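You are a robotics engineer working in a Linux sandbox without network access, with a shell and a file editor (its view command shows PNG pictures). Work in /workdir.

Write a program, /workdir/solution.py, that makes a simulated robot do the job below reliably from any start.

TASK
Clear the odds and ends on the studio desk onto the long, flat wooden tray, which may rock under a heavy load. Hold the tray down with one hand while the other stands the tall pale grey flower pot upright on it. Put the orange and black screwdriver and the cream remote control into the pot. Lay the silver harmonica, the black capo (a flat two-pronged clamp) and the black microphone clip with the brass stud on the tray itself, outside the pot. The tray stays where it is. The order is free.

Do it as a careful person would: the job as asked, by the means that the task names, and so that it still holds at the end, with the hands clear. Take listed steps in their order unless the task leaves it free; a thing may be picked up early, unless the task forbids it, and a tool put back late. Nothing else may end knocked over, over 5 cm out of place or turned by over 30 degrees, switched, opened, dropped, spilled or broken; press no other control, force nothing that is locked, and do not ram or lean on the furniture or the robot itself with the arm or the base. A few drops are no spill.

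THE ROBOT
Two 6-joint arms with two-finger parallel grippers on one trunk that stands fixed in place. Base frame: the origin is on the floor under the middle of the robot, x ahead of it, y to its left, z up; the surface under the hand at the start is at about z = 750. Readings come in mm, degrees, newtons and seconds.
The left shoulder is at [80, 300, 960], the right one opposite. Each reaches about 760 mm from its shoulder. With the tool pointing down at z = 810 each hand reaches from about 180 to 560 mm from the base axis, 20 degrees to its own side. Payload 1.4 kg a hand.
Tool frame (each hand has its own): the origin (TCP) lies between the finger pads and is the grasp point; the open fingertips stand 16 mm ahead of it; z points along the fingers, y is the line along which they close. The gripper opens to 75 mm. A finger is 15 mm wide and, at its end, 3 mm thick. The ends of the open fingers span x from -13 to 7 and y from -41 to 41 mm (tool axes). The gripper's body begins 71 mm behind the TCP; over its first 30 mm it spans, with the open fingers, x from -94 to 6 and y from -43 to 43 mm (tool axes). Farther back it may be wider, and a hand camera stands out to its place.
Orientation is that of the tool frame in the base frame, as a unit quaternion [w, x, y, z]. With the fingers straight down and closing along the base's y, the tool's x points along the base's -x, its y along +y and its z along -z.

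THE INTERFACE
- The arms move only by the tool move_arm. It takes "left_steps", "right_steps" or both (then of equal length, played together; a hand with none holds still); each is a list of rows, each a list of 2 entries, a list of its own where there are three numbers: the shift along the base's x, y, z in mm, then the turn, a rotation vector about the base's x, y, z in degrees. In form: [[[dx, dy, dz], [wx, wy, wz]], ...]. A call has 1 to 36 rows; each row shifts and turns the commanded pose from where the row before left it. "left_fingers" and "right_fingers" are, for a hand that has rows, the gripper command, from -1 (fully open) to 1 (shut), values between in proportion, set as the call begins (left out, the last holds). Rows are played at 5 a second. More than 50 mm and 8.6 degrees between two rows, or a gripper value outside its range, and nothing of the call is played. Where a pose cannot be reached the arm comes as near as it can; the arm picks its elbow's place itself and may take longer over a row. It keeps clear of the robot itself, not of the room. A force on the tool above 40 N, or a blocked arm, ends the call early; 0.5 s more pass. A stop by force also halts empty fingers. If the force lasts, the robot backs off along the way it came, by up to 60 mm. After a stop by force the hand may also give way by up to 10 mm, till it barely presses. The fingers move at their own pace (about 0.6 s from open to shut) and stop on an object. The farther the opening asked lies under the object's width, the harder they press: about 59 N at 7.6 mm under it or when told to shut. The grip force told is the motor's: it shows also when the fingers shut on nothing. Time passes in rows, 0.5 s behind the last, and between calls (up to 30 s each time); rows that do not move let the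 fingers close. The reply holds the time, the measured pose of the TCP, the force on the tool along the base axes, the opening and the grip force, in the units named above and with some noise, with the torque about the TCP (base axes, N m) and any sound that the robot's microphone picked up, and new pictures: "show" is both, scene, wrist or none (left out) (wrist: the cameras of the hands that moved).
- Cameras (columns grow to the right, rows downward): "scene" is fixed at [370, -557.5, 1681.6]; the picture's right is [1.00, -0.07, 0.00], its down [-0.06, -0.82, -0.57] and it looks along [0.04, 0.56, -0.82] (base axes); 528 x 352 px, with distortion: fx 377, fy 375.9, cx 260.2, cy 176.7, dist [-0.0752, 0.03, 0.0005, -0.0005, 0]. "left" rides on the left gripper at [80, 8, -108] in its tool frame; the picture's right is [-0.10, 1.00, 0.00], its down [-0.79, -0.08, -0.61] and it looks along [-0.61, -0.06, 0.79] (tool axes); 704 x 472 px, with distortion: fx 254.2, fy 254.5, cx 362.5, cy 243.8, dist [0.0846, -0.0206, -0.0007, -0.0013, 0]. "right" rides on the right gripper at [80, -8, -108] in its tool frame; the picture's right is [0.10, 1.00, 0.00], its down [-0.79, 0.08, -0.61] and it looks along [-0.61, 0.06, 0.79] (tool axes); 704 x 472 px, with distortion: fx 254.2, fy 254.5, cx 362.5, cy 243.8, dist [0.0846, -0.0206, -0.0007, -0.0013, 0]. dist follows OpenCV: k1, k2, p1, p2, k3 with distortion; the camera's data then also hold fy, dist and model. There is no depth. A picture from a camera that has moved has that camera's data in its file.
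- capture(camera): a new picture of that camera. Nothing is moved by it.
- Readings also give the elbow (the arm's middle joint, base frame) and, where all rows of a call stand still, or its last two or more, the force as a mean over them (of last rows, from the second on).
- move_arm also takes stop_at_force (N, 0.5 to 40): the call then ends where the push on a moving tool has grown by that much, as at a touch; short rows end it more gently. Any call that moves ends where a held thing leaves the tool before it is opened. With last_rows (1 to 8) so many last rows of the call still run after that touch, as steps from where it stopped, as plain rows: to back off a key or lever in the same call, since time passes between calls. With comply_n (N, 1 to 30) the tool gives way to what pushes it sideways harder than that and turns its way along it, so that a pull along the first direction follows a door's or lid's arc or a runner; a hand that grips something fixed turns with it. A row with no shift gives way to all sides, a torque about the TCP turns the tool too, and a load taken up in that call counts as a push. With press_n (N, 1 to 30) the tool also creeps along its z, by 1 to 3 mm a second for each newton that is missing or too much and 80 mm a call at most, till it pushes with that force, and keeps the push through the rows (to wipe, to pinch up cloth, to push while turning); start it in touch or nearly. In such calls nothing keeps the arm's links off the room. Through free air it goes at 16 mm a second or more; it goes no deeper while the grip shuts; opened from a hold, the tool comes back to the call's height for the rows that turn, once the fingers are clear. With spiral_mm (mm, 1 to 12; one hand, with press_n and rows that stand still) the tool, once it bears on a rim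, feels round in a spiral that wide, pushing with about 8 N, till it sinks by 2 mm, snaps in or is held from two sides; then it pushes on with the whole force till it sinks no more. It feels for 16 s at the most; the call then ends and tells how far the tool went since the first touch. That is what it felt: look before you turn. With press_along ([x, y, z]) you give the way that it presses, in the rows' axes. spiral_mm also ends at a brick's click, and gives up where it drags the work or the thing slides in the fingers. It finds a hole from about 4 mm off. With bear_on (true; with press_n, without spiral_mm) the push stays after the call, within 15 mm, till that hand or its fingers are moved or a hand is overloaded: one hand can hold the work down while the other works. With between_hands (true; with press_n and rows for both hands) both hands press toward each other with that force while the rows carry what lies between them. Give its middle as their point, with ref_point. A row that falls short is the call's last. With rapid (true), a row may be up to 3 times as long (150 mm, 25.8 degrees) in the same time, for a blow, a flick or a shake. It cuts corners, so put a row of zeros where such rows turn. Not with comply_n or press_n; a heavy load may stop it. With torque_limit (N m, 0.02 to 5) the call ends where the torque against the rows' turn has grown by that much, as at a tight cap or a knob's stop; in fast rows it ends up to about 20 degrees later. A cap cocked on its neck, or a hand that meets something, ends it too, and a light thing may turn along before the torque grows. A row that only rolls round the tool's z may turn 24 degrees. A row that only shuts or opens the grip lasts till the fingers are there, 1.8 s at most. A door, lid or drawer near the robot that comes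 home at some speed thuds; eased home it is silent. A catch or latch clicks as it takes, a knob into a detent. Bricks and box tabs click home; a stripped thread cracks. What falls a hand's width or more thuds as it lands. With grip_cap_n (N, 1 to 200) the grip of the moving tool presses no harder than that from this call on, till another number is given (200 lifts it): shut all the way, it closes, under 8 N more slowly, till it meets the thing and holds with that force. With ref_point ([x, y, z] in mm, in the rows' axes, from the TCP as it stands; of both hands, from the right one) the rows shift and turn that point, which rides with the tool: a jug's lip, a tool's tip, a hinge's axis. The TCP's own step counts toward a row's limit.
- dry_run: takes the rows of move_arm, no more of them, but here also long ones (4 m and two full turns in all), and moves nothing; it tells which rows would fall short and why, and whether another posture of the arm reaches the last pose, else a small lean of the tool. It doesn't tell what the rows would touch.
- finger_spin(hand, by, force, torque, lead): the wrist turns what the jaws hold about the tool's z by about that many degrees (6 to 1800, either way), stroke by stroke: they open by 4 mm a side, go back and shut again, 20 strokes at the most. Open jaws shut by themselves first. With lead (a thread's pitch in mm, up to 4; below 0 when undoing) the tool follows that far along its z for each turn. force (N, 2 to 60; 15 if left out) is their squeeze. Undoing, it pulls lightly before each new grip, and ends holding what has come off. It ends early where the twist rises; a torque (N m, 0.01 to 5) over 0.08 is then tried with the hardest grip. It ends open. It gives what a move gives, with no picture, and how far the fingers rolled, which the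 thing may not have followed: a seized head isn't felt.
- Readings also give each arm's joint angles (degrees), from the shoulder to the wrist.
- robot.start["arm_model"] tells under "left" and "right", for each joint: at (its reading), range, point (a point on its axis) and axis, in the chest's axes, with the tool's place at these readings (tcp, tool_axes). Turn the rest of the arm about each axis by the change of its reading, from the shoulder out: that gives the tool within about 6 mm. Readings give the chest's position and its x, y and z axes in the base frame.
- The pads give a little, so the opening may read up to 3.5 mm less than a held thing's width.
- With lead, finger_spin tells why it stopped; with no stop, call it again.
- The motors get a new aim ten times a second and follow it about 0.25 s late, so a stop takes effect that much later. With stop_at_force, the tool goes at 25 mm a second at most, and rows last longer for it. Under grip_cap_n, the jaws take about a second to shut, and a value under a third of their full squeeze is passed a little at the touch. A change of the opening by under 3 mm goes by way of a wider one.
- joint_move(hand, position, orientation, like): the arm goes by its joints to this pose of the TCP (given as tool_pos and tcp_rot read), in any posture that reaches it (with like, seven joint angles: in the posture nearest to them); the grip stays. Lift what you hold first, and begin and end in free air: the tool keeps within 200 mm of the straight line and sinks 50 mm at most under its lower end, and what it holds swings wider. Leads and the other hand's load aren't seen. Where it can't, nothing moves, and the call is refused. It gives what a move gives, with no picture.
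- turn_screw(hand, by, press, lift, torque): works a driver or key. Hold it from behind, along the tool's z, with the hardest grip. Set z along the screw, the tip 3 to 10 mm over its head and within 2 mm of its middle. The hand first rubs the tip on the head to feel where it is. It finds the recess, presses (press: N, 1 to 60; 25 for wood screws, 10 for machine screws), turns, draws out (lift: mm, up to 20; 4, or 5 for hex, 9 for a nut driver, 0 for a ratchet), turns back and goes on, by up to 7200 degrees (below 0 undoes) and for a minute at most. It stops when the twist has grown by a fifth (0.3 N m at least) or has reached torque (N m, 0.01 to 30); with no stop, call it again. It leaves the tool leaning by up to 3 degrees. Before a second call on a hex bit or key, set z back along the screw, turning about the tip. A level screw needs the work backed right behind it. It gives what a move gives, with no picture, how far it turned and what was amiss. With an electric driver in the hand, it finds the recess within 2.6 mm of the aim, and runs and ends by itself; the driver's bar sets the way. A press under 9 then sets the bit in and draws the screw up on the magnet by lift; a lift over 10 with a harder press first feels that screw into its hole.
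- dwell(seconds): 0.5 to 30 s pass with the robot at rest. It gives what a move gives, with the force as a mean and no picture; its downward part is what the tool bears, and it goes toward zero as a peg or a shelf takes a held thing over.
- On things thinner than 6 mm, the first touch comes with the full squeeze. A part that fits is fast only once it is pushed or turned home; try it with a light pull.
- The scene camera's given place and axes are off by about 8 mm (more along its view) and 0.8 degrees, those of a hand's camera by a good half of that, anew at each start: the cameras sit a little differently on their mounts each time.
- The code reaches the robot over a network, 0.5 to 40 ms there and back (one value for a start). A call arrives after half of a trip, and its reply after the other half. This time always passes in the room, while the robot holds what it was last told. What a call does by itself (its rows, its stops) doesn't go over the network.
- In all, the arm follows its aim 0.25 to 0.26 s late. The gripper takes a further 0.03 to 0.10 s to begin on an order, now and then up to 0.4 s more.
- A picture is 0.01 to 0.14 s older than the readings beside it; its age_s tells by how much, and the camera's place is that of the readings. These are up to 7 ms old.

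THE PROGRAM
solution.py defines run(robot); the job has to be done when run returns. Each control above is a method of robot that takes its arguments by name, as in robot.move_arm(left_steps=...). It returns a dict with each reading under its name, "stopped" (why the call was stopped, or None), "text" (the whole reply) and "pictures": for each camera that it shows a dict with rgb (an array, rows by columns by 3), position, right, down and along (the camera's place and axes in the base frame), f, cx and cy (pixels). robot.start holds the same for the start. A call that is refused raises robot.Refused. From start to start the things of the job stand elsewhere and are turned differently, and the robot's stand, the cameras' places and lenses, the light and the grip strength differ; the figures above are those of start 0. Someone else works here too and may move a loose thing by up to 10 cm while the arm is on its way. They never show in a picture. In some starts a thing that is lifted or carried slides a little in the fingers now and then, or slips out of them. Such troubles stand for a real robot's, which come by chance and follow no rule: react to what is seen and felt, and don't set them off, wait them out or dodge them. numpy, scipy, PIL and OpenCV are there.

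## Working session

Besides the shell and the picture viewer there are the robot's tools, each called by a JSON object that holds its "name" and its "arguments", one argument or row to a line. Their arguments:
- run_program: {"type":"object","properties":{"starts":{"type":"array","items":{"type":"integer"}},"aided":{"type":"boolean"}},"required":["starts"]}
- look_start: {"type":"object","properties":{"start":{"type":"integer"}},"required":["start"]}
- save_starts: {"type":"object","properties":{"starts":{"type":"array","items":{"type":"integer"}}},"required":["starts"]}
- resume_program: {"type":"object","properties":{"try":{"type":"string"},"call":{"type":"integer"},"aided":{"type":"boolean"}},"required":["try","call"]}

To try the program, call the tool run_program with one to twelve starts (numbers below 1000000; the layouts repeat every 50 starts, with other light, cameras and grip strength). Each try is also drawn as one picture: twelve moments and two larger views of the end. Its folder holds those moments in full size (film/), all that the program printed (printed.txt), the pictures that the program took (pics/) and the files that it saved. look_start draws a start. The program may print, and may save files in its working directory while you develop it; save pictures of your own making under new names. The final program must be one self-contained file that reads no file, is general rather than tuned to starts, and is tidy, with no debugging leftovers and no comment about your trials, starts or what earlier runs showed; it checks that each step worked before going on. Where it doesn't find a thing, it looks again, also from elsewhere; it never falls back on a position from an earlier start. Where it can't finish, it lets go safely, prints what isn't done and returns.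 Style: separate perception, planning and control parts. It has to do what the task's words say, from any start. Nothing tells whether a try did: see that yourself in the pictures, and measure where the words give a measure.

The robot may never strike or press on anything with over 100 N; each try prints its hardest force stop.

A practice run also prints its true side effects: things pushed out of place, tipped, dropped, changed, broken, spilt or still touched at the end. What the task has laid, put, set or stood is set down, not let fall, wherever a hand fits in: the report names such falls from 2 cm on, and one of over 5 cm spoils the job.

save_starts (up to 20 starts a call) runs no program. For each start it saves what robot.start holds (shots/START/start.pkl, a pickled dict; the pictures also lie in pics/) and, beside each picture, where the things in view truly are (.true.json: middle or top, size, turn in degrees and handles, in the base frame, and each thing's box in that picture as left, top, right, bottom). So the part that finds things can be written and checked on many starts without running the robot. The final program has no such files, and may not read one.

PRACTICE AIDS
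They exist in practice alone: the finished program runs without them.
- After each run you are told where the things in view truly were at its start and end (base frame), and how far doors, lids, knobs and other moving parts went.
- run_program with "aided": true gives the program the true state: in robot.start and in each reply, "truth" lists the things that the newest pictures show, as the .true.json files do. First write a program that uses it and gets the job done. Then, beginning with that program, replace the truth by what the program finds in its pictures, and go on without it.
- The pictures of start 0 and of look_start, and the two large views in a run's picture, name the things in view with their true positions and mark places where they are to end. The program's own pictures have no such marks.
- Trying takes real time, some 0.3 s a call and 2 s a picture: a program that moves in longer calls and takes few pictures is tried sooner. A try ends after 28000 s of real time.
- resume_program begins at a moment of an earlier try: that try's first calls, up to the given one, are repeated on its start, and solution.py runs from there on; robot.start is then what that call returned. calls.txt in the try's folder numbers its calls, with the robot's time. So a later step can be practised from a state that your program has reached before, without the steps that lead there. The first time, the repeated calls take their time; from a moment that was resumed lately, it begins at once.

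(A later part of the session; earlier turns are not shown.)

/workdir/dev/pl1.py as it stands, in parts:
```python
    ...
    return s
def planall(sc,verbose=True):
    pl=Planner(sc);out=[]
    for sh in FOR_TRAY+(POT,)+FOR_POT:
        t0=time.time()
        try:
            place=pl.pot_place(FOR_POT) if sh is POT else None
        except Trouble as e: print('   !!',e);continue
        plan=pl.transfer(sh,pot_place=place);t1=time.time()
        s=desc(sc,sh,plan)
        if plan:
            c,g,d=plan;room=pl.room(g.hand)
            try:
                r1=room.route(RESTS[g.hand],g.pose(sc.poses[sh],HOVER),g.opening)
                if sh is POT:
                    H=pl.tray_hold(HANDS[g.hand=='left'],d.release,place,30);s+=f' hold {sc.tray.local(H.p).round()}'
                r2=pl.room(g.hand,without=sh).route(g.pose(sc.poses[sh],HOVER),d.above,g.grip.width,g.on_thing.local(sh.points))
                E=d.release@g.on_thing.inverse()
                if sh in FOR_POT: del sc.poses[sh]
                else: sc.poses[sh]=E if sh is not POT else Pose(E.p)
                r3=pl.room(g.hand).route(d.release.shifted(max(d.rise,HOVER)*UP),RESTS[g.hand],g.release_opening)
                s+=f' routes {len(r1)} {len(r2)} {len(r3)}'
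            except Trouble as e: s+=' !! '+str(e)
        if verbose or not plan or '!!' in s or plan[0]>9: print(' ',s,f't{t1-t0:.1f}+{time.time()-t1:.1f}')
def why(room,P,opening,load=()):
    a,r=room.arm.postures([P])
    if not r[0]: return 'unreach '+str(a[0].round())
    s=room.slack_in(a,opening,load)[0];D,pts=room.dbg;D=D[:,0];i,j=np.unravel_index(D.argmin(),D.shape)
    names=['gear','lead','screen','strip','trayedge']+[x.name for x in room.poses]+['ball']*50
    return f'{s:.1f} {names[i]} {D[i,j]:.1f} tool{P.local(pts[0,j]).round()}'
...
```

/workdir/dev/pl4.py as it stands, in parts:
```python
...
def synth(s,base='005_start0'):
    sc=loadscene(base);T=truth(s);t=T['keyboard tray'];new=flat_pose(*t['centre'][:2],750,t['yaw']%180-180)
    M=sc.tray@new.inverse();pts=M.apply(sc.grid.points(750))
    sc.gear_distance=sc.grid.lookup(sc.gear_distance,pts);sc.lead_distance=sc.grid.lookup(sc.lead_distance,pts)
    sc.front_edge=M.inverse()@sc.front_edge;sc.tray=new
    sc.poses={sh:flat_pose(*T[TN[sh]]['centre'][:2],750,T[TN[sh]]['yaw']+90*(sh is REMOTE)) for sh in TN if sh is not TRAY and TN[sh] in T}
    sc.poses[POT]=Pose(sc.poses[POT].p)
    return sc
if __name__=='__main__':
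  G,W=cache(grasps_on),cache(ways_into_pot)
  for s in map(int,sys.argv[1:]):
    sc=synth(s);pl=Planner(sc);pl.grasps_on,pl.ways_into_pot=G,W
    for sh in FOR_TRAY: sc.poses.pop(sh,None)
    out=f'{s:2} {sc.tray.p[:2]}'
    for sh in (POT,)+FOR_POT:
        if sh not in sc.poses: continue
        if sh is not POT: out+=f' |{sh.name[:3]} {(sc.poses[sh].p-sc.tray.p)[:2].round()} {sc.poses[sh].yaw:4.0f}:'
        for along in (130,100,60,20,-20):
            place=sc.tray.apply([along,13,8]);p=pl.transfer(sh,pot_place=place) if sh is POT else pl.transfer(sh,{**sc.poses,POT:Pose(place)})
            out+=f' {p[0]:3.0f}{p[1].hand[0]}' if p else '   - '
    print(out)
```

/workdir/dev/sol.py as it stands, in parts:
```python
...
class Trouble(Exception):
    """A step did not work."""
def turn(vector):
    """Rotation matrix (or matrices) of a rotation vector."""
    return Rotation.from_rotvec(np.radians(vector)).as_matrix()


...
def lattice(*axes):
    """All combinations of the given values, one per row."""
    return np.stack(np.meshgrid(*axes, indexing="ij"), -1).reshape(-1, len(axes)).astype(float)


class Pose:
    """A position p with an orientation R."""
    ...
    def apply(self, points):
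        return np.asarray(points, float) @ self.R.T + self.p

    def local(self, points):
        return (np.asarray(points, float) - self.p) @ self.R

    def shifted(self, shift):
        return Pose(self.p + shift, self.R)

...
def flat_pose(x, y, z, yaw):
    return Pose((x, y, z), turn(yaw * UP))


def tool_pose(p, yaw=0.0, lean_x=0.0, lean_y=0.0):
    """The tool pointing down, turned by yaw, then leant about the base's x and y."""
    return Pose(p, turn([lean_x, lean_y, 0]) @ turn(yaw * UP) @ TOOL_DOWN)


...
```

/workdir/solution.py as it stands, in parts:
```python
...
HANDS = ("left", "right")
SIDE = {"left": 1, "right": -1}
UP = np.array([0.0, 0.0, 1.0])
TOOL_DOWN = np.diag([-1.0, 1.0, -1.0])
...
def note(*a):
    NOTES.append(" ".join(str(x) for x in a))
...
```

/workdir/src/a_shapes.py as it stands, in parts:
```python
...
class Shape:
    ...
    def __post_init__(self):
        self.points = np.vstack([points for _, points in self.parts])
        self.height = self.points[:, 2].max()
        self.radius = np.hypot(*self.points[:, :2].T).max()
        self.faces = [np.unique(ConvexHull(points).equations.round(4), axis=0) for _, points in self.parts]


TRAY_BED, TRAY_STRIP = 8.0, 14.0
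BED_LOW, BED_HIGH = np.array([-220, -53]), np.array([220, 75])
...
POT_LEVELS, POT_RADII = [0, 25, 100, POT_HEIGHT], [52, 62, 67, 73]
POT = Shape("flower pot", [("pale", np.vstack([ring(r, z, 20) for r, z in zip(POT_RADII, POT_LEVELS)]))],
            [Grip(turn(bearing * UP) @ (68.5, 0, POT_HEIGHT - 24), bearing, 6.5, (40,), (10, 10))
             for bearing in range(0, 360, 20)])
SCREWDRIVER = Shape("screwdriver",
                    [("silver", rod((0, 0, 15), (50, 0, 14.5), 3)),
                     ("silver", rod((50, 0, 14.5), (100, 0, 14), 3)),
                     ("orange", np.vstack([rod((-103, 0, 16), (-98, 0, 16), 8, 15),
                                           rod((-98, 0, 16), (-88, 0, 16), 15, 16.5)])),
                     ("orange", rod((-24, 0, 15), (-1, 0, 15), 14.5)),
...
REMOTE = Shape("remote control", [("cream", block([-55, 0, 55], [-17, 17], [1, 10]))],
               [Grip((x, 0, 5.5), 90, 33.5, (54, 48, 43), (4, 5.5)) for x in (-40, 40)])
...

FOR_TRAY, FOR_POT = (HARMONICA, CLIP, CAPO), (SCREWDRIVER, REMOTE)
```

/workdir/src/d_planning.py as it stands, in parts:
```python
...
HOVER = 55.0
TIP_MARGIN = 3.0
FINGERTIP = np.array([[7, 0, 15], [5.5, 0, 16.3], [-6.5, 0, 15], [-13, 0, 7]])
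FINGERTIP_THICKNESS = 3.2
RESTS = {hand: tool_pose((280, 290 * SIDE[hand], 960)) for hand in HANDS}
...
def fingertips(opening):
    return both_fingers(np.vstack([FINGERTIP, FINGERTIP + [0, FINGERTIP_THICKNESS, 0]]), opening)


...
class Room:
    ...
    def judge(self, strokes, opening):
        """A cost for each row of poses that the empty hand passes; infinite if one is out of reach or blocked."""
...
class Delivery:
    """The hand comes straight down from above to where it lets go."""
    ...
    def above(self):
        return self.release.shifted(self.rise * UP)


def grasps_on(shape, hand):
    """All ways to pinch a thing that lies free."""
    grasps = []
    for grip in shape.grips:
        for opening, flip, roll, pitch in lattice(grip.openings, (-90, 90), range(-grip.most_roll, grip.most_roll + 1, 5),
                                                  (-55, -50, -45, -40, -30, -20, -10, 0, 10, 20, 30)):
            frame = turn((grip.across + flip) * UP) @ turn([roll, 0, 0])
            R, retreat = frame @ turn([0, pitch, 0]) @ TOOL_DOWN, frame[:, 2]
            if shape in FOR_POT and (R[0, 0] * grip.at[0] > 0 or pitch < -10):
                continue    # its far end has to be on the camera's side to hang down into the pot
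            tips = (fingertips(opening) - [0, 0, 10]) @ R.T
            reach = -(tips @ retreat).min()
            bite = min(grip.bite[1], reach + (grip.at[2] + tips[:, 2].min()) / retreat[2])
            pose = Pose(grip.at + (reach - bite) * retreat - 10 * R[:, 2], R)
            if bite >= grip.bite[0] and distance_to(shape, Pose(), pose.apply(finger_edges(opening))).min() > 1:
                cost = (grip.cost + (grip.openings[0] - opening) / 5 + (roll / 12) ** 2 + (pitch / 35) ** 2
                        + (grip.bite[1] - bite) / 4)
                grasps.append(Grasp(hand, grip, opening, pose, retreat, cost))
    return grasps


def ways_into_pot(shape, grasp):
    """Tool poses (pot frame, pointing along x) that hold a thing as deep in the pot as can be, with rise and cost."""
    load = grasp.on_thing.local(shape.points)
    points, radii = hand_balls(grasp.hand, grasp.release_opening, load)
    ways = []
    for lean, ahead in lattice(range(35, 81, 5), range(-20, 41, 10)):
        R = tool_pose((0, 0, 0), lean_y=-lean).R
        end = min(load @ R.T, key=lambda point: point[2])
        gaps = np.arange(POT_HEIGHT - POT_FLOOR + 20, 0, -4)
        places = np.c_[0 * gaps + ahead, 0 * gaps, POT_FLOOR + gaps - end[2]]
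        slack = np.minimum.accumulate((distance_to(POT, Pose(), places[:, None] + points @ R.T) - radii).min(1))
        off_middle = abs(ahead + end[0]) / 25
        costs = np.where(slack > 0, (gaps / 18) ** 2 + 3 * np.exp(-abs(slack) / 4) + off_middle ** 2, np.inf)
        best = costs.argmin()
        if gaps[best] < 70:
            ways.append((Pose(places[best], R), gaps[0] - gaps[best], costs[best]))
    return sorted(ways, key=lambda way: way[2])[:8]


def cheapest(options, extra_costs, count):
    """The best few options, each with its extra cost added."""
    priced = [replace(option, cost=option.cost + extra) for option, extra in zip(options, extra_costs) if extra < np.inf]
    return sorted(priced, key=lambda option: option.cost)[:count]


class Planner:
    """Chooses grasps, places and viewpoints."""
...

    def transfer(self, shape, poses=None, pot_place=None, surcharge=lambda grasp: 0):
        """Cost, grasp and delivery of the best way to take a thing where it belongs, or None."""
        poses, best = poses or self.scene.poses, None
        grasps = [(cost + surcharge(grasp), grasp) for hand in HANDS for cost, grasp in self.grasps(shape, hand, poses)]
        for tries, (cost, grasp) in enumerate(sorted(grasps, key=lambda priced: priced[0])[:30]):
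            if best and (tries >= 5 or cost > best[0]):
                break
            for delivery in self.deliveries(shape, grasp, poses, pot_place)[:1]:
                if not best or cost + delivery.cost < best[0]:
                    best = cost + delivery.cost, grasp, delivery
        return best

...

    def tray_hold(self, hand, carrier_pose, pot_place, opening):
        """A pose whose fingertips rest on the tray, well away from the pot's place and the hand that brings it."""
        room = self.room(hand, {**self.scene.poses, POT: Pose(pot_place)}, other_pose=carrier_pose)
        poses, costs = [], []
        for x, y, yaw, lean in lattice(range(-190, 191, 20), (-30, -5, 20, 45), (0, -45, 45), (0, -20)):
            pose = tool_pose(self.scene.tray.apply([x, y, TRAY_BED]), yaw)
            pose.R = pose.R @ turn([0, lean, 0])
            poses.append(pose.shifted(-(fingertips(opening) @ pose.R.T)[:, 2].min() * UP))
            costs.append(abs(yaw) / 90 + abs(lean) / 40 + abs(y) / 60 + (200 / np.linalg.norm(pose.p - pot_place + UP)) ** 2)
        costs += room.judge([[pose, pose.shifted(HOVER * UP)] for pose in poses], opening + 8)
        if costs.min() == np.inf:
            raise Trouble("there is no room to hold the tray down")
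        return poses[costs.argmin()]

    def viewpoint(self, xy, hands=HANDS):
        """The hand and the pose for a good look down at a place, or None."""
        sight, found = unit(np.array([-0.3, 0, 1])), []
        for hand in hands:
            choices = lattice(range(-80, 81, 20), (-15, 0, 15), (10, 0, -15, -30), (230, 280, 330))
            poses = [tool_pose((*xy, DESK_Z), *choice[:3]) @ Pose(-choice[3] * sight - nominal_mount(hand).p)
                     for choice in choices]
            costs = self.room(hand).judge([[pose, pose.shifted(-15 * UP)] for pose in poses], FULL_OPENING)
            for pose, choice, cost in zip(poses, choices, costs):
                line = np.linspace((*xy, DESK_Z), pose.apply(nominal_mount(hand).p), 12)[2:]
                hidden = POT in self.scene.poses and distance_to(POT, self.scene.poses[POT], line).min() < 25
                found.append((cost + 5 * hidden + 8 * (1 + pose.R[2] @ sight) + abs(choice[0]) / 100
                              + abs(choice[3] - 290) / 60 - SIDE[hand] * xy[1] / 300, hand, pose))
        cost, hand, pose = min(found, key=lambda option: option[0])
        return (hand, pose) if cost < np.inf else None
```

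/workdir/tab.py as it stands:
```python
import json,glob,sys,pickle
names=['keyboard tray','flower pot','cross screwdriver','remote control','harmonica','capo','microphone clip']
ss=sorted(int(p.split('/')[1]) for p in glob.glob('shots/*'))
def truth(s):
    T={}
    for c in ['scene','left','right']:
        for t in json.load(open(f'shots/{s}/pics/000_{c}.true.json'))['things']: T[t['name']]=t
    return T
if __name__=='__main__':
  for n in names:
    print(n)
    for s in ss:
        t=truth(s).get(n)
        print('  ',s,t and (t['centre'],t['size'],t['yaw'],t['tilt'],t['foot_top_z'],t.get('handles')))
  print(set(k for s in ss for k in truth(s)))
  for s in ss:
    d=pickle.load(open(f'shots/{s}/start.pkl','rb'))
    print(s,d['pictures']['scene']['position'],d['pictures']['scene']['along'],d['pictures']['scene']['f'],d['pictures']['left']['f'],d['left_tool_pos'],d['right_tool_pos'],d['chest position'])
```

```bash
cd /workdir && python - <<'EOF'
s=open('src/d_planning.py').read()
s=s.replace("""            if shape in FOR_POT and (R[0, 0] * grip.at[0] > 0 or pitch < -10):
                continue    # its far end has to be on the camera's side to hang down into the pot
""","")
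s=s.replace("""    for lean, ahead in lattice(range(35, 81, 5), range(-20, 41, 10)):
        R = tool_pose((0, 0, 0), lean_y=-lean).R
        end = min(load @ R.T, key=lambda point: point[2])
        gaps = np.arange(POT_HEIGHT - POT_FLOOR + 20, 0, -4)""","""    far_end = max(load, key=np.linalg.norm)
    for lean, ahead in lattice(range(30, 96, 5), range(-50, 41, 10)):
        R = tool_pose((0, 0, 0), 180 * (far_end[0] < 0), lean_y=-lean).R
        end = min(load @ R.T, key=lambda point: point[2])
        gaps = np.arange(POT_HEIGHT - POT_FLOOR + 20, 0, -4)""")
s=s.replace("if gaps[best] < 70:","if gaps[best] < 140:")
open('src/d_planning.py','w').write(s)
EOF
cd dev; cat > pl5.py <<'EOF'
from pl1 import *
for sh in FOR_POT:
    for g in grasps_on(sh,'right'):
        if g.opening==54 and g.grip is sh.grips[0] and g.retreat[2]>.999:
            w=ways_into_pot(sh,g);d=g.on_thing.R.T@[1,0,0]
            print(sh.name,'hang %.0f'%np.degrees(np.arctan2(d[0],d[2])),[(round(c,1),round(np.degrees(np.arccos(-P.R[2,2]))),int(P.p[0]),int(196-r)) for P,r,c in w[:3]])
EOF
python pl5.py | sed 's/np.float64//g'
```

```text
screwdriver hang -35 [((0.4), 30, 10, 8), ((0.5), 30, 20, 8), ((0.7), 30, 0, 12)]
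screwdriver hang -40 [((0.4), 30, 20, 8), ((0.5), 30, 30, 8), ((0.8), 30, 10, 8)]
screwdriver hang -45 [((0.6), 30, 30, 8), ((0.9), 35, 20, 12), ((1.0), 30, 20, 8)]
screwdriver hang -50 [((1.3), 35, 30, 16), ((1.5), 35, 20, 16), ((1.6), 40, 20, 20)]
screwdriver hang -60 [((3.6), 45, 20, 28), ((3.8), 40, 30, 24), ((4.1), 40, 20, 24)]
screwdriver hang -70 [((7.3), 50, 20, 40), ((7.4), 55, 20, 44), ((7.7), 55, 10, 44)]
screwdriver hang -80 [((10.5), 85, -50, 48), ((11.5), 75, -30, 52), ((11.6), 80, -40, 52)]
screwdriver hang -90 [((15.3), 95, -50, 60), ((16.8), 90, -40, 64), ((17.0), 85, -30, 64)]
screwdriver hang -100 [((26.2), 95, -30, 84), ((26.9), 90, -20, 84), ((29.0), 85, -10, 88)]
screwdriver hang -110 [((48.5), 80, 40, 120), ((49.3), 85, 40, 124), ((50.3), 85, 30, 124)]
screwdriver hang -120 [((50.2), 95, -50, 96), ((53.2), 90, -40, 100), ((54.9), 85, -30, 100)]
screwdriver hang 145 [((20.9), 30, 10, 72), ((25.2), 35, 10, 80), ((29.7), 40, 10, 88)]
screwdriver hang 140 [((21.3), 30, 10, 72), ((25.4), 35, 10, 80), ((31.7), 40, 10, 92)]
screwdriver hang 135 [((25.3), 30, 10, 80), ((27.6), 35, 10, 84), ((30.6), 40, 10, 92)]
screwdriver hang 130 [((30.8), 35, 10, 92), ((31.9), 30, 10, 92), ((33.0), 40, 10, 96)]
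screwdriver hang 120 [((35.4), 35, 10, 96), ((38.3), 30, 10, 104), ((41.5), 70, 30, 92)]
screwdriver hang 110 [((8.5), 95, 0, 40), ((10.7), 95, -10, 40), ((34.8), 90, 0, 96)]
screwdriver hang 100 [((4.0), 85, 10, 28), ((4.5), 80, 20, 20), ((4.6), 90, 0, 32)]
screwdriver hang 90 [((1.6), 75, 20, 12), ((2.0), 80, 10, 20), ((2.3), 70, 20, 12)]
screwdriver hang 80 [((0.5), 70, 20, 8), ((0.8), 65, 20, 8), ((0.9), 70, 10, 12)]
screwdriver hang 70 [((0.1), 60, 20, 4), ((0.3), 65, 10, 8), ((0.4), 60, 10, 4)]
screwdriver hang 60 [((0.1), 55, 10, 4), ((0.1), 50, 20, 4), ((0.2), 55, 0, 4)]
remote control hang -35 [((17.2), 30, 20, 68), ((17.3), 30, 30, 68), ((18.0), 30, 10, 72)]
remote control hang -40 [((16.6), 30, 30, 68), ((16.9), 30, 20, 68), ((17.9), 30, 10, 72)]
remote control hang -45 [((16.4), 30, 30, 68), ((17.2), 30, 20, 72), ((18.4), 30, 10, 72)]
remote control hang -50 [((17.0), 30, 30, 68), ((17.8), 30, 20, 72), ((19.5), 30, 10, 76)]
remote control hang -60 [((19.5), 30, 30, 76), ((21.1), 30, 20, 76), ((21.9), 35, 30, 80)]
remote control hang -70 [((24.3), 30, 30, 84), ((26.1), 35, 30, 88), ((26.7), 30, 20, 88)]
remote control hang -80 [((31.9), 30, 30, 96), ((33.3), 35, 30, 100), ((34.3), 40, 30, 100)]
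remote control hang -90 [((41.6), 30, 30, 108), ((42.6), 35, 30, 112), ((43.0), 40, 30, 112)]
remote control hang -100 [((54.1), 35, 30, 124), ((55.2), 40, 30, 128), ((55.3), 45, 30, 128)]
remote control hang -110 [((69.6), 65, -30, 136), ((69.7), 80, -50, 136), ((70.3), 60, -20, 136)]
remote control hang -120 [((70.0), 90, -50, 136)]
remote control hang 145 [((25.1), 30, 0, 84), ((41.7), 35, 0, 112), ((46.3), 30, -10, 120)]
remote control hang 140 [((27.2), 30, 0, 88), ((41.8), 35, 0, 112), ((46.5), 30, -10, 120)]
remote control hang 135 [((27.3), 30, 0, 88), ((41.9), 35, 0, 112), ((47.0), 80, 20, 116)]
remote control hang 130 [((27.4), 30, 0, 88), ((43.1), 80, 20, 112), ((43.6), 75, 20, 112)]
remote control hang 120 [((31.0), 30, 0, 92), ((33.3), 70, 20, 96), ((33.8), 75, 20, 100)]
remote control hang 110 [((23.0), 70, 30, 80), ((25.1), 60, 20, 80), ((25.6), 65, 20, 84)]
remote control hang 100 [((14.5), 55, 20, 56), ((14.6), 60, 30, 60), ((15.2), 50, 20, 56)]
remote control hang 90 [((9.2), 50, 30, 44), ((9.4), 55, 30, 48), ((9.5), 45, 20, 44)]
remote control hang 80 [((5.5), 45, 30, 32), ((5.8), 45, 20, 36), ((6.0), 40, 20, 36)]
remote control hang 70 [((3.2), 40, 20, 24), ((3.2), 35, 20, 20), ((3.4), 45, 20, 28)]
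remote control hang 60 [((1.7), 35, 20, 12), ((1.8), 40, 20, 20), ((2.4), 30, 10, 12)]
```

```bash
cd /workdir && python - <<'EOF'
s=open('src/d_planning.py').read()
s=s.replace("""                        + (grip.bite[1] - bite) / 4)
""","""                        + (grip.bite[1] - bite) / 4 + (hanging_cost(shape, pose) if shape in FOR_POT else 0))
""")
s=s.replace('''def grasps_on(shape, hand):''','''def hanging_cost(shape, tool):
    """How badly a thing held by a tool at this pose would hang down into the pot.

    It goes in deepest if its far end lies ahead of the fingers and on the camera's side.
    """
    aside, _, ahead = max(tool.local(shape.points), key=np.linalg.norm)
    depth = np.hypot(aside, ahead) + 0.6 * ahead + (40 if aside > 0 else -45)
    return (max(POT_HEIGHT - depth, 0) / 25) ** 2


def grasps_on(shape, hand):''')
open('src/d_planning.py','w').write(s)
EOF
cd dev; (timeout 570 python pl4.py 0 3 9 4 22 > /tmp/a.txt 2>&1 &  timeout 570 python pl4.py 33 34 30 23 > /tmp/b.txt 2>&1; wait); cat /tmp/a.txt /tmp/b.txt
```

```text
 0 [400. -10.]   0r   0r   0r   0r   0r |scr [130. 110.]  -90:   1l   1l   1l   1l   1l |rem [ -49. -291.]   87:  23r  23r  14r  10r  10r
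 3 [450. -10.]   1r   1r   1r   1r   1r |scr [137. 125.]   87:   7l   7l  37l  33l  35l |rem [ -63. -297.]   93:  23r  21r  13r   6r   6r
 9 [400. -10.]   0r   0r   0r   0r   0r |scr [128. 154.]   89:   3l   3l   5l  12l  26l |rem [ -65. -305.]   90:  30r  21r  13r   5r   5r
 4 [500.  40.]   2r   2r   2r   2r   2r |scr [130. 110.]  -90:   2l   2l   2l   2l   2l |rem [ -50. -295.]   94:  34r  32r  14r   9r   8r
22 [450.  40.]   1r   1r   1r   1r   1r |scr [131. 158.]  -89:   1l   1l   1l   1l   1l |rem [ -48. -308.]  -91:  35r  25r  17r   8r   8r
33 [450. -10.]   1r   1r   1r   1r   1r |scr [121. 128.]   97:   7l  11l  36l  32l  32l |rem [ -66. -332.]  -83:  21r  13r   5r   5r   5r
34 [400. -10.]   0r   0r   0r   0r   0r |scr [133. 137.]   93:   6l   6l   6l  12l  39l |rem [ -69. -295.]  -78:  22r  21r  11r  10r  10r
30 [450. -10.]   1r   1r   1r   1r   1r |scr [130. 110.]  -90:   1l   1l   1l   1l   1l |rem [ -68. -289.]  -85:  21r  21r  14r   9r  10r
23 [443.  38.]   1r   1r   1r   1r   1r |scr [137. 112.]  -90:   3l   3l   3l   3l   3l |rem [ -73. -298.]  -89:  21r  21r  13r   9r   9r
```

```bash
cd /workdir && python - <<'EOF'
s=open('src/d_planning.py').read()
i=s.index('    def transfer(self');j=s.index('    def tray_hold')
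s=s[:i]+'''    def transfer(self, shape, poses, pot_place, surcharge=lambda grasp: 0):
        """Cost, grasp and delivery of the best way to take a thing where it belongs, or None."""
        best = None
        grasps = [(cost + surcharge(grasp), grasp) for hand in HANDS for cost, grasp in self.grasps(shape, hand, poses)]
        for tries, (cost, grasp) in enumerate(sorted(grasps, key=lambda priced: priced[0])[:30]):
            if best and (tries >= 4 or cost > best[0]):
                break
            for delivery in self.deliveries(shape, grasp, poses, pot_place)[:1]:
                if not best or cost + delivery.cost < best[0]:
                    best = cost + delivery.cost, grasp, delivery
        return best

    def deliveries(self, shape, grasp, poses, pot_place):
        """The best few ways to set down a thing that is held so."""
        room = self.room(grasp.hand, poses, without=shape)
        if shape in FOR_POT:
            options = [Delivery(flat_pose(*pot_place, heading) @ pose, rise, cost + (heading / 150) ** 2)
                       for pose, rise, cost in self.ways_into_pot(shape, grasp) for heading in range(-120, 121, 15)]
        elif shape is POT:
            options = [Delivery(grasp.pose(flat_pose(*pot_place, yaw)), 35, (yaw / 30) ** 2) for yaw in range(-60, 61, 10)]
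        else:
            options = [Delivery(grasp.pose(pose), HOVER - TRAY_BED, cost)
                       for cost, pose in self.places_on_tray(shape, poses[shape], room.poses, pot_place)]
        for first in range(0, len(options), 150):
            batch = options[first:first + 150]
            costs = room.judge([[option.release, option.clear] for option in batch], grasp.release_opening)
            if costs.min() < np.inf:
                return cheapest(batch, costs, 5)
        return []

    def places_on_tray(self, shape, now, others, pot_place):
        """Free poses on the tray's bed with their costs, the best first: the things leave room for the pot."""
        tray = self.scene.tray
        spots = lattice(range(-190, 191, 10), range(-25, 48, 12), range(-90, 91, 15))
        middles = tray.apply(np.c_[spots[:, :2], np.full(len(spots), TRAY_BED)])
        facings = turn(np.outer(now.yaw + spots[:, 2], UP))
        points = middles[:, None] + shape.outline @ facings.transpose(0, 2, 1)
        local = tray.local(points)[..., :2]
        border = np.minimum(local - BED_LOW, BED_HIGH - local).min((1, 2))
        apart = from_pot = np.linalg.norm(points - pot_place, axis=2).min(1) - POT_RADII[1]
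        for other, pose in others.items():
            sides = ConvexHull(pose.apply(other.outline)[:, :2]).equations
            apart = np.minimum(apart, (points[..., :2] @ sides[:, :2].T + sides[:, 2]).min(1).max(1))
        costs = (np.maximum(130 - from_pot, 0) / 30 + np.linalg.norm(middles - now.p, axis=1) / 250
                 + (spots[:, 2] / 100) ** 2 + 1.5 * np.exp(-abs(border - 10) / 6) + 3 * np.exp(-abs(apart - 10) / 6))
        return [(costs[i], Pose(middles[i], facings[i])) for i in np.argsort(costs) if min(border[i], apart[i]) > 10]

    def pot_place(self, poses):
        """Where on the tray the pot leaves the best ways for the things that are to go into it."""
        places = [self.scene.tray.apply([along, POT_LANE, TRAY_BED]) for along in (30, 10, 60, 85, 110, 135, -50, -110)]
        costs = []
        for place in places:
            gap = min([100] + [np.hypot(*(pose.apply(shape.outline) - place)[:, :2].T).min() - POT_RADII[1]
                               for shape, pose in poses.items() if shape is not POT])
            plans = [self.transfer(shape, poses if shape is POT else {**poses, POT: Pose(place)}, place)
                     for shape in (POT, *FOR_POT) if shape in poses and gap > 8]
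            costs.append(sum(plan[0] if plan else 100 for plan in plans) + 1000 * np.exp(-max(gap - 8, 0) / 1.5))
            note("   pot place", self.scene.tray.local(place)[0].round(), round(gap), [plan and round(plan[0]) for plan in plans])  #DBG
            if costs[-1] < 14:
                break
        return places[np.argmin(costs)]

'''+s[j:]
s=s.replace('''        return self.release.shifted(self.rise * UP)
''','''        return self.release.shifted(self.rise * UP)

    @property
    def clear(self):
        return self.release.shifted(max(self.rise, HOVER) * UP)
''')
s=s.replace("TIP_MARGIN = 3.0\n","TIP_MARGIN = 3.0\nPOT_LANE = 13.0\n")
open('src/d_planning.py','w').write(s)
s=open('src/a_shapes.py').read()
s=s.replace("""        self.faces =""","""        self.outline = self.points[ConvexHull(self.points[:, :2]).vertices] * [1, 1, 0]
        self.faces =""")
s=s.replace("(SCREWDRIVER, REMOTE)\n","(REMOTE, SCREWDRIVER)\n")
open('src/a_shapes.py','w').write(s)
s=open('dev/pl1.py').read()
i=s.index("def planall");j=s.index("        s=desc")
s=s[:i]+'''G,W=cache(grasps_on),cache(ways_into_pot)
def planall(sc,verbose=True):
    pl=Planner(sc);pl.grasps_on,pl.ways_into_pot=G,W
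    if not verbose: sol.note=lambda *a:None
    place=pl.pot_place({s:p for s,p in sc.poses.items() if s not in FOR_TRAY})
    for sh in FOR_TRAY+(POT,)+FOR_POT:
        t0=time.time()
        if sh not in sc.poses: continue
        if sh is POT: place=pl.pot_place(sc.poses)
        plan=pl.transfer(sh,sc.poses,place);t1=time.time()
'''+s[j:]
s=s.replace("plan[0]>9","plan[0]>11")
open('dev/pl1.py','w').write(s)
EOF
cd dev; cat > pl6.py <<'EOF'
from pl4 import *
for s in map(int,sys.argv[1:]):
    print(s,end=' ');planall(synth(s),False)
EOF
(timeout 570 python pl1.py 004_start4 004_start9 > /tmp/a.txt 2>&1; timeout 500 python pl6.py $(seq 0 15) >> /tmp/a.txt 2>&1 )&  timeout 570 python pl6.py $(seq 16 35) > /tmp/b.txt 2>&1; wait; cat /tmp/a.txt /tmp/b.txt
```

```text
004_start4
   pot place 30.0 54 [2, 8, 2]
  harmonic c3.2 (g0.2 d1.4) l grip0 op48 z[-0.   -0.09 -1.  ] x[-1.    0.04  0.  ] -> [-170.   11.    8.] routes 12 6 15 t2.1+0.1
  micropho c4.7 (g1.0 d3.7) l grip1 op73 z[ 0.  0. -1.] x[-0.04 -1.    0.  ] -> [-100.   11.    8.] routes 16 9 17 t2.3+0.2
  capo     c5.7 (g1.3 d4.1) l grip0 op28 z[ 0.64 -0.02 -0.77] x[-0.77  0.02 -0.64] -> [160.  23.   8.] routes 23 11 25 t0.5+0.4
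   pot place 30.0 33 [2, 8, 2]
  flower p c1.7 (g1.7 d0.0) r grip7 op40 z[ 0.45  0.54 -0.71] x[-0.45 -0.54 -0.71] -> [30. 13.  8.] hold [-170.   -5.   24.] routes 21 11 21 t0.6+0.4
  remote c c8.4 (g1.4 d6.4) r grip0 op54 z[ 0.01 -0.17 -0.98] x[ 0.07 -0.98  0.17] -> [28. 22. 97.] gap 36 z[ 0.68  0.18 -0.71] routes 12 22 21 t0.2+0.4
  screwdri c2.0 (g1.0 d0.6) l grip0 op54 z[ 0.16 -0.18 -0.97] x[-0.07 -0.98  0.17] -> [ 27.  41. 122.] gap 8 z[ 0.94  0.   -0.34] routes 20 30 22 t0.2+1.2
004_start9
   pot place 30.0 69 [0, 8, 10]
   pot place 10.0 57 [0, 5, 11]
   pot place 60.0 91 [0, 13, 5]
   pot place 85.0 100 [0, 14, 2]
   pot place 110.0 91 [0, 22, 2]
   pot place 135.0 68 [0, 31, 3]
   pot place -50.0 36 [0, 5, 13]
   pot place -110.0 36 [1, 5, 39]
  harmonic c2.7 (g0.0 d2.7) l grip0 op48 z[ 0.  0. -1.] x[-0.01  1.    0.  ] -> [-180.   11.    8.] routes 12 15 12 t1.3+0.2
  micropho c5.0 (g1.0 d4.0) l grip1 op73 z[ 0.  0. -1.] x[-0.01 -1.    0.  ] -> [-110.   11.    8.] routes 15 9 18 t1.1+0.2
  capo     c4.3 (g0.9 d3.4) r grip0 op28 z[ 0.34 -0.08 -0.94] x[-0.94 -0.03 -0.34] -> [160.  23.   8.] routes 20 12 12 t0.4+0.5
   pot place 30.0 33 [0, 8, 10]
   pot place 10.0 33 [0, 5, 11]
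   pot place 60.0 3 []
   pot place 85.0 -22 []
   pot place 110.0 -47 []
   pot place 135.0 -50 []
   pot place -50.0 -27 []
   pot place -110.0 -36 []
  flower p c0.3 (g0.3 d0.0) r grip8 op40 z[ 0.12  0.32 -0.94] x[-0.32 -0.88 -0.34] -> [10. 13.  8.] !! there is no room to hold the tray down t1.4+0.3
  remote c c4.4 (g0.8 d3.2) r grip0 op54 z[ 0.   -0.34 -0.94] x[ 0.   -0.94  0.34] -> [10. 25. 88.] gap 31 z[ 0.64  0.   -0.77] routes 11 19 17 t0.3+0.1
  screwdri c1.9 (g0.2 d1.6) l grip0 op54 z[ 0.09 -0.   -1.  ] x[0. 1. 0.] -> [ 11.  35. 123.] gap 19 z[ 0.97  0.   -0.26] routes 19 18 21 t0.4+0.1
0 1 2   flower p c0.6 (g0.3 d0.0) r grip8 op40 z[ 0.12  0.32 -0.94] x[-0.32 -0.88 -0.34] -> [30. 13.  8.] !! there is no room to hold the tray down t0.7+0.4
3   capo: NONE t0.5+0.0
  remote c c23.2 (g4.2 d16.6) r grip0 op54 z[ 0.01 -0.17 -0.98] x[-0.05  0.98 -0.17] -> [110.  15. 108.] gap 56 z[ 0.77  0.   -0.64] routes 12 20 15 t0.2+0.3
4 5 6 7 8 9   remote c c13.2 (g2.5 d10.5) r grip1 op54 z[ 0.  0. -1.] x[-0. -1.  0.] -> [60. 16. 99.] gap 44 z[ 0.71  0.   -0.71] routes 13 21 15 t0.2+0.3
10   flower p c0.9 (g0.7 d0.0) r grip7 op40 z[ 0.32  0.38 -0.87] x[-0.56 -0.66 -0.5 ] -> [30. 13.  8.] !! there is no room to hold the tray down t0.7+0.2
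11 12 13 14 15 16 17 18 19 20 21 22   remote c c11.4 (g3.6 d6.3) r grip0 op43 z[-0.   -0.17 -0.98] x[-0.02 -0.98  0.17] -> [29. 18. 94.] gap 36 z[ 0.62  0.17 -0.77] routes 11 22 20 t0.2+0.4
23 24 25 26   flower p c0.7 (g0.7 d0.0) r grip7 op40 z[ 0.32  0.38 -0.87] x[-0.56 -0.66 -0.5 ] -> [30. 13.  8.] !! there is no room to hold the tray down t0.8+0.2
27 28 29 30 31 32 33 34 35 
```

```bash
cd /workdir && python - <<'EOF'
s=open('src/d_planning.py').read()
i=s.index('    def tray_hold');j=s.index('    def viewpoint')
s=s[:i]+'''    def tray_hold(self, hand, carrier_pose, pot_place):
        """A pose whose fingertips rest on the tray, well away from the pot's place and the hand that brings it."""
        room = self.room(hand, {**self.scene.poses, POT: Pose(pot_place)}, other_pose=carrier_pose)
        holds = []
        for x, y, yaw, lean in lattice(range(-195, 196, 15), (-64, -35, -10, 20, 55), (0, -45, 45), (0, -20)):
            spot = self.scene.tray.apply([x, y, TRAY_BED if y > BED_LOW[1] else TRAY_STRIP])
            R = turn(yaw * UP) @ TOOL_DOWN @ turn([0, lean, 0])
            cost = abs(yaw) / 90 + abs(lean) / 40 + (y / 45) ** 2 + 4 * np.exp(-SIDE[hand] * (spot - pot_place)[1] / 120)
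            holds.append((cost, Pose(spot - (fingertips(HOLD_OPENING) @ R.T)[:, 2].min() * UP, R)))
        costs, poses = zip(*sorted(holds, key=lambda hold: hold[0])[:450])
        costs += room.judge([[pose.shifted(5 * UP), pose.shifted(HOVER * UP)] for pose in poses], HOLD_OPENING + 10)
        if costs.min() == np.inf:
            raise Trouble("there is no room to hold the tray down")
        return poses[costs.argmin()]

'''+s[j:]
s=s.replace("POT_LANE = 13.0\n","POT_LANE = 13.0\nHOLD_OPENING = 16.0\n")
open('src/d_planning.py','w').write(s)
EOF
cd dev; sed -i 's/d.release,place,30)/d.release,place)/' pl1.py; cat > pl7.py <<'EOF'
from pl4 import *
for s in (2,10,26): planall(synth(s))
sc=synth(3);pl=Planner(sc);print({s.name:((p.p-sc.tray.p)[:2].round(),round(p.yaw)) for s,p in sc.poses.items()})
for h in HANDS:
    print(h,[(round(c,1),CAPO.grips.index(g.grip)) for c,g in sorted(pl.grasps(CAPO,h,sc.poses),key=lambda x:x[0])][:10])
    room=pl.room(h,without=CAPO)
    for g in grasps_on(CAPO,h):
        if g.retreat[2]>.999 and g.opening==g.grip.openings[-1]:
            w=why(room,g.pose(sc.poses[CAPO]),g.opening)
            if 'unreach' not in w: print(CAPO.grips.index(g.grip),g.pose(sc.poses[CAPO]).R[:,2],w,why(room,g.pose(sc.poses[CAPO],HOVER),g.opening))
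for s in range(36):
    T=truth(s);c=np.array(T['keyboard tray']['centre'])
    if 'capo' in T and abs(T['capo']['yaw'])>.5: print(s,(T['capo']['centre']-c).round()[:2],T['capo']['yaw'],end=';')
EOF
python pl7.py | grep -v "pot place\|harmonic \|screwdri \|remote c "
```

```text
  micropho c3.5 (g0.0 d3.5) l grip0 op70 z[ 0.  0. -1.] x[0.02 1.   0.  ] -> [-110.   11.    8.] routes 14 9 13 t2.0+0.1
  capo     c5.1 (g0.9 d4.1) l grip0 op28 z[ 0.34 -0.08 -0.94] x[-0.94 -0.03 -0.34] -> [160.  23.   8.] routes 19 11 22 t0.6+0.3
  flower p c0.6 (g0.3 d0.0) r grip8 op40 z[ 0.12  0.32 -0.94] x[-0.32 -0.88 -0.34] -> [30. 13.  8.] hold [-135.   55.   24.] routes 16 11 18 t0.7+0.3
  micropho c4.4 (g1.0 d3.4) l grip1 op73 z[ 0.  0. -1.] x[ 0. -1.  0.] -> [-110.   11.    8.] routes 15 9 18 t0.7+0.1
  capo     c5.5 (g1.3 d4.1) r grip0 op28 z[ 0.5  -0.08 -0.86] x[-0.87 -0.04 -0.5 ] -> [160.  23.   8.] routes 22 13 14 t0.4+0.4
  flower p c0.9 (g0.7 d0.0) r grip7 op40 z[ 0.32  0.38 -0.87] x[-0.56 -0.66 -0.5 ] -> [30. 13.  8.] hold [-135.   55.   24.] routes 18 11 17 t0.7+0.3
  micropho c4.4 (g1.0 d3.4) l grip1 op73 z[ 0.  0. -1.] x[ 0. -1.  0.] -> [-110.   11.    8.] routes 15 9 18 t0.7+0.1
  capo     c5.5 (g1.3 d4.1) r grip0 op28 z[ 0.5  -0.08 -0.86] x[-0.87 -0.04 -0.5 ] -> [160.  23.   8.] routes 22 13 14 t0.3+0.3
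  flower p c0.7 (g0.7 d0.0) r grip7 op40 z[ 0.32  0.38 -0.87] x[-0.56 -0.66 -0.5 ] -> [30. 13.  8.] hold [-135.   55.   24.] routes 17 11 17 t0.6+0.3
{'flower pot': (array([ 170., -160.]), 0), 'screwdriver': (array([137., 125.]), 87), 'remote control': (array([ -63., -297.]), 93), 'harmonica': (array([-65., 279.]), -90), 'microphone clip': (array([ 50., 262.]), -90), 'capo': (array([124., -38.]), -90)}
left [(np.float64(1.4), 0), (np.float64(1.6), 0), (np.float64(1.8), 0), (np.float64(2.0), 0), (np.float64(2.1), 0), (np.float64(2.3), 0), (np.float64(2.6), 0), (np.float64(3.0), 0), (np.float64(3.0), 0)]
0 [ 0.82  0.   -0.57] -1.0 strip -13.5 tool[  80.    8. -108.] 25.8 strip 25.8 tool[  80.    8. -108.]
0 [ 0.77  0.   -0.64] -1.0 strip -12.8 tool[  80.    8. -108.] 29.4 screwdriver 29.4 tool[ 6. 15. 16.]
0 [ 0.71  0.   -0.71] -4.6 strip -4.6 tool[  80.    8. -108.] 29.4 screwdriver 29.4 tool[ 6. 15. 16.]
0 [ 0.64  0.   -0.77] 7.3 strip 7.3 tool[  80.    8. -108.] 29.3 screwdriver 29.3 tool[-0. 15. 16.]
0 [ 0.5   0.   -0.87] 9.9 trayedge 9.9 tool[ 7. 11. -5.] 28.3 flower pot 28.3 tool[-94. -43. -68.]
1 [ 0.   -0.82 -0.57] -6.6 screwdriver -29.5 tool[  80.    8. -108.] 9.0 screwdriver 9.0 tool[  80.    8. -108.]
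right [(np.float64(1.4), 0), (np.float64(1.6), 0), (np.float64(1.8), 0), (np.float64(2.0), 0), (np.float64(2.0), 0), (np.float64(2.1), 0), (np.float64(2.3), 0), (np.float64(2.3), 0), (np.float64(2.6), 0), (np.float64(3.0), 0)]
0 [ 0.82  0.   -0.57] -1.0 strip -13.5 tool[  80.   -8. -108.] 25.8 strip 25.8 tool[  80.   -8. -108.]
0 [ 0.77  0.   -0.64] -1.0 strip -12.8 tool[  80.   -8. -108.] 29.4 screwdriver 29.4 tool[ 6. 15. 16.]
0 [ 0.71  0.   -0.71] -4.6 strip -4.6 tool[  80.   -8. -108.] 29.4 screwdriver 29.4 tool[ 5. 15. 16.]
0 [ 0.64  0.   -0.77] 7.3 strip 7.3 tool[  80.   -8. -108.] 29.3 screwdriver 29.3 tool[-1. 15. 16.]
0 [ 0.5   0.   -0.87] 9.9 trayedge 9.9 tool[ 7. 11. -5.] 28.3 flower pot 28.3 tool[-94. -43. -68.]
0 [ 0.34  0.   -0.94] 11.8 trayedge 11.8 tool[ 7. 18. -5.] unreach [ 31.  78.  14.  70. 100.  29.]
1 [-0.    0.34 -0.94] -43.5 flower pot -43.5 tool[ -44.   -0. -120.] -40.0 flower pot -40.0 tool[ -44.   -1. -120.]
1 [-0.    0.5  -0.87] -35.2 flower pot -35.2 tool[ -44.   -0. -120.] -31.3 flower pot -31.3 tool[ -44.   -0. -120.]
1 [-0.    0.82 -0.57] -46.2 flower pot -46.2 tool[ -44.    0. -120.] -42.3 flower pot -42.3 tool[ -44.    0. -120.]
1 [-0.    0.77 -0.64] -53.0 flower pot -53.0 tool[ -44.    0. -120.] -49.1 flower pot -49.1 tool[ -44.    0. -120.]
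1 [-0.    0.71 -0.71] -45.0 flower pot -45.0 tool[ -44.    0. -120.] -48.1 flower pot -48.1 tool[ -44.    0. -120.]
1 [-0.    0.64 -0.77] -46.9 flower pot -46.9 tool[ -44.    0. -160.] -37.8 flower pot -37.8 tool[ -44.    0. -120.]
2 [-0.    0.5  -0.87] -26.2 flower pot -26.2 tool[ -14.  -44. -237.] -15.4 flower pot -15.4 tool[ -44.   -1. -120.]
2 [-0.    0.82 -0.57] -28.1 flower pot -28.1 tool[ -44.    0. -120.] -24.2 flower pot -24.2 tool[ -44.    0. -120.]
2 [-0.    0.77 -0.64] -35.2 flower pot -35.2 tool[ -44.    0. -120.] -31.4 flower pot -31.4 tool[ -44.    0. -120.]
2 [-0.    0.71 -0.71] -43.6 flower pot -43.6 tool[ -44.    0. -120.] unreach [ 15.  81.  14.  70.  47. -68.]
0 [124. -38.] -90.0;1 [124. -38.] -90.0;2 [124. -38.] -90.0;3 [124. -38.] -90.0;4 [124. -38.] -90.0;5 [124. -38.] -90.0;6 [124. -38.] -90.0;7 [124. -38.] -90.0;8 [124. -38.] -90.0;9 [124. -38.] -90.0;10 [124. -38.] -90.0;11 [124. -38.] -90.0;12 [124. -38.] -90.0;13 [124. -38.] -90.0;14 [124. -38.] -90.0;15 [124. -38.] -90.0;16 [124. -38.] -90.0;17 [124. -38.] -90.0;18 [124. -38.] -90.0;19 [124. -38.] -90.0;20 [124. -38.] -90.0;21 [124. -38.] -90.0;22 [124. -38.] -90.0;23 [131. -36.] -90.0;24 [124. -38.] -90.0;25 [124. -38.] -90.0;26 [124. -38.] -90.0;27 [124. -38.] -90.0;28 [124. -38.] -90.0;29 [124. -38.] -90.0;30 [124. -38.] -90.0;31 [124. -38.] -90.0;32 [124. -38.] -90.0;33 [124. -38.] -90.0;34 [124. -38.] -90.0;35 [124. -38.] -90.0;
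```

```bash
cd /workdir && python - <<'EOF'
s=open('src/d_planning.py').read()
s=s.replace("""        costs = (np.maximum(130 - from_pot, 0) / 30 + np.linalg.norm(middles - now.p, axis=1) / 250
""","""        costs = ((from_pot.max() - from_pot) / 30 + (spots[:, 1] + 25) / 60 + np.linalg.norm(middles - now.p, axis=1) / 250
""")
open('src/d_planning.py','w').write(s)
EOF
cd dev; cat > pl7.py <<'EOF'
from pl4 import *
for s in (3,33,34,10): planall(synth(s))
EOF
python pl7.py | grep -v "pot place"
```

```text
  harmonic c3.3 (g0.0 d3.3) l grip0 op48 z[ 0.  0. -1.] x[-0.  1.  0.] -> [-180.   11.    8.] routes 13 15 14 t1.8+0.1
  micropho c5.1 (g1.0 d4.1) l grip1 op73 z[ 0.  0. -1.] x[ 0. -1.  0.] -> [-110.   11.    8.] routes 15 9 18 t2.1+0.1
  capo     c8.7 (g1.3 d7.3) l grip0 op28 z[ 0.5  -0.08 -0.86] x[-0.87 -0.04 -0.5 ] -> [-20.  -1.   8.] routes 23 9 17 t0.6+0.2
  flower p c0.9 (g0.7 d0.0) r grip7 op40 z[ 0.32  0.38 -0.87] x[-0.56 -0.66 -0.5 ] -> [110.  13.   8.] hold [-135.  -35.   24.] routes 18 10 13 t1.3+0.3
  remote c c23.2 (g4.2 d16.6) r grip0 op54 z[ 0.01 -0.17 -0.98] x[-0.05  0.98 -0.17] -> [110.  15. 108.] gap 56 z[ 0.77  0.   -0.64] routes 12 20 15 t0.2+0.3
  screwdri c7.1 (g2.5 d4.1) l grip0 op54 z[ 0.25 -0.19 -0.95] x[ 0.1   0.98 -0.17] -> [114.  29. 139.] gap 28 z[ 1.    0.   -0.09] routes 21 22 26 t0.3+0.7
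  harmonic c3.3 (g0.0 d3.3) l grip0 op48 z[ 0.  0. -1.] x[-0.  1.  0.] -> [-180.   11.    8.] routes 13 15 14 t0.9+0.1
  micropho c4.3 (g0.0 d4.3) l grip0 op70 z[ 0.  0. -1.] x[0.1  0.99 0.  ] -> [-110.   -1.    8.] routes 14 9 15 t0.8+0.1
  capo     c9.2 (g1.3 d7.8) r grip0 op28 z[ 0.5  -0.08 -0.86] x[-0.87 -0.04 -0.5 ] -> [-30.  11.   8.] routes 22 13 19 t0.3+0.1
  flower p c0.9 (g0.7 d0.0) r grip7 op40 z[ 0.32  0.38 -0.87] x[-0.56 -0.66 -0.5 ] -> [85. 13.  8.] hold [-135.   55.   24.] routes 18 10 15 t2.5+0.3
  remote c c7.9 (g1.4 d6.3) r grip0 op54 z[ 0.02 -0.17 -0.98] x[ 0.12 -0.98  0.17] -> [85. 18. 94.] gap 36 z[ 0.64  0.   -0.77] routes 14 22 16 t0.2+0.3
  screwdri c10.8 (g1.4 d9.3) l grip0 op54 z[ 0.2  -0.32 -0.93] x[-0.06  0.94 -0.34] -> [ 88.  18. 151.] gap 40 z[1.   0.   0.09] routes 21 21 25 t0.3+0.4
  harmonic c3.1 (g0.0 d2.8) l grip0 op48 z[ 0.  0. -1.] x[-0.98 -0.17  0.  ] -> [-180.   11.    8.] routes 9 6 12 t0.8+0.1
  micropho c5.2 (g1.0 d4.2) l grip1 op73 z[ 0.  0. -1.] x[-0.  1.  0.] -> [-110.   -1.    8.] routes 13 9 14 t0.8+0.1
  capo     c8.0 (g0.9 d7.1) r grip0 op28 z[ 0.34 -0.08 -0.94] x[-0.94 -0.03 -0.34] -> [170.  11.   8.] routes 21 18 13 t0.3+0.2
  flower p c0.3 (g0.3 d0.0) r grip8 op40 z[ 0.12  0.32 -0.94] x[-0.32 -0.88 -0.34] -> [60. 13.  8.] hold [-75.  20.  24.] routes 14 10 14 t1.8+0.3
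  remote c c10.6 (g1.4 d6.3) r grip0 op54 z[ 0.04 -0.17 -0.98] x[ 0.2  -0.96  0.17] -> [60. 18. 94.] gap 36 z[ 0.64  0.   -0.77] routes 13 21 15 t0.2+0.3
  screwdri c6.3 (g0.3 d4.5) l grip0 op54 z[ 0.09 -0.17 -0.98] x[-0.04  0.98 -0.17] -> [ 61.  26. 139.] gap 28 z[ 1.    0.   -0.09] routes 20 22 23 t0.3+0.3
  harmonic c6.2 (g2.0 d3.8) l grip4 op48 z[ 0.  0. -1.] x[0.05 1.   0.  ] -> [-180.   11.    8.] routes 15 16 15 t0.7+0.1
  micropho c5.2 (g1.0 d4.2) l grip1 op73 z[ 0.  0. -1.] x[ 0. -1.  0.] -> [-110.   -1.    8.] routes 15 9 18 t0.7+0.1
  capo     c6.2 (g1.3 d4.8) r grip0 op28 z[ 0.5  -0.08 -0.86] x[-0.87 -0.04 -0.5 ] -> [160.  -1.   8.] routes 22 13 13 t0.4+0.3
  flower p c0.9 (g0.7 d0.0) r grip7 op40 z[ 0.32  0.38 -0.87] x[-0.56 -0.66 -0.5 ] -> [30. 13.  8.] hold [-135.   55.   24.] routes 18 11 17 t0.7+0.3
  remote c c7.8 (g1.4 d6.3) r grip1 op54 z[-0.   -0.17 -0.98] x[-0.   -0.98  0.17] -> [30. 18. 94.] gap 36 z[ 0.64  0.   -0.77] routes 12 22 18 t0.2+0.4
  screwdri c0.6 (g0.3 d0.1) l grip0 op54 z[ 0.   -0.34 -0.94] x[ 0.   -0.94  0.34] -> [ 37.  40. 118.] gap 4 z[ 0.84 -0.22 -0.5 ] routes 19 30 23 t0.3+1.0
```

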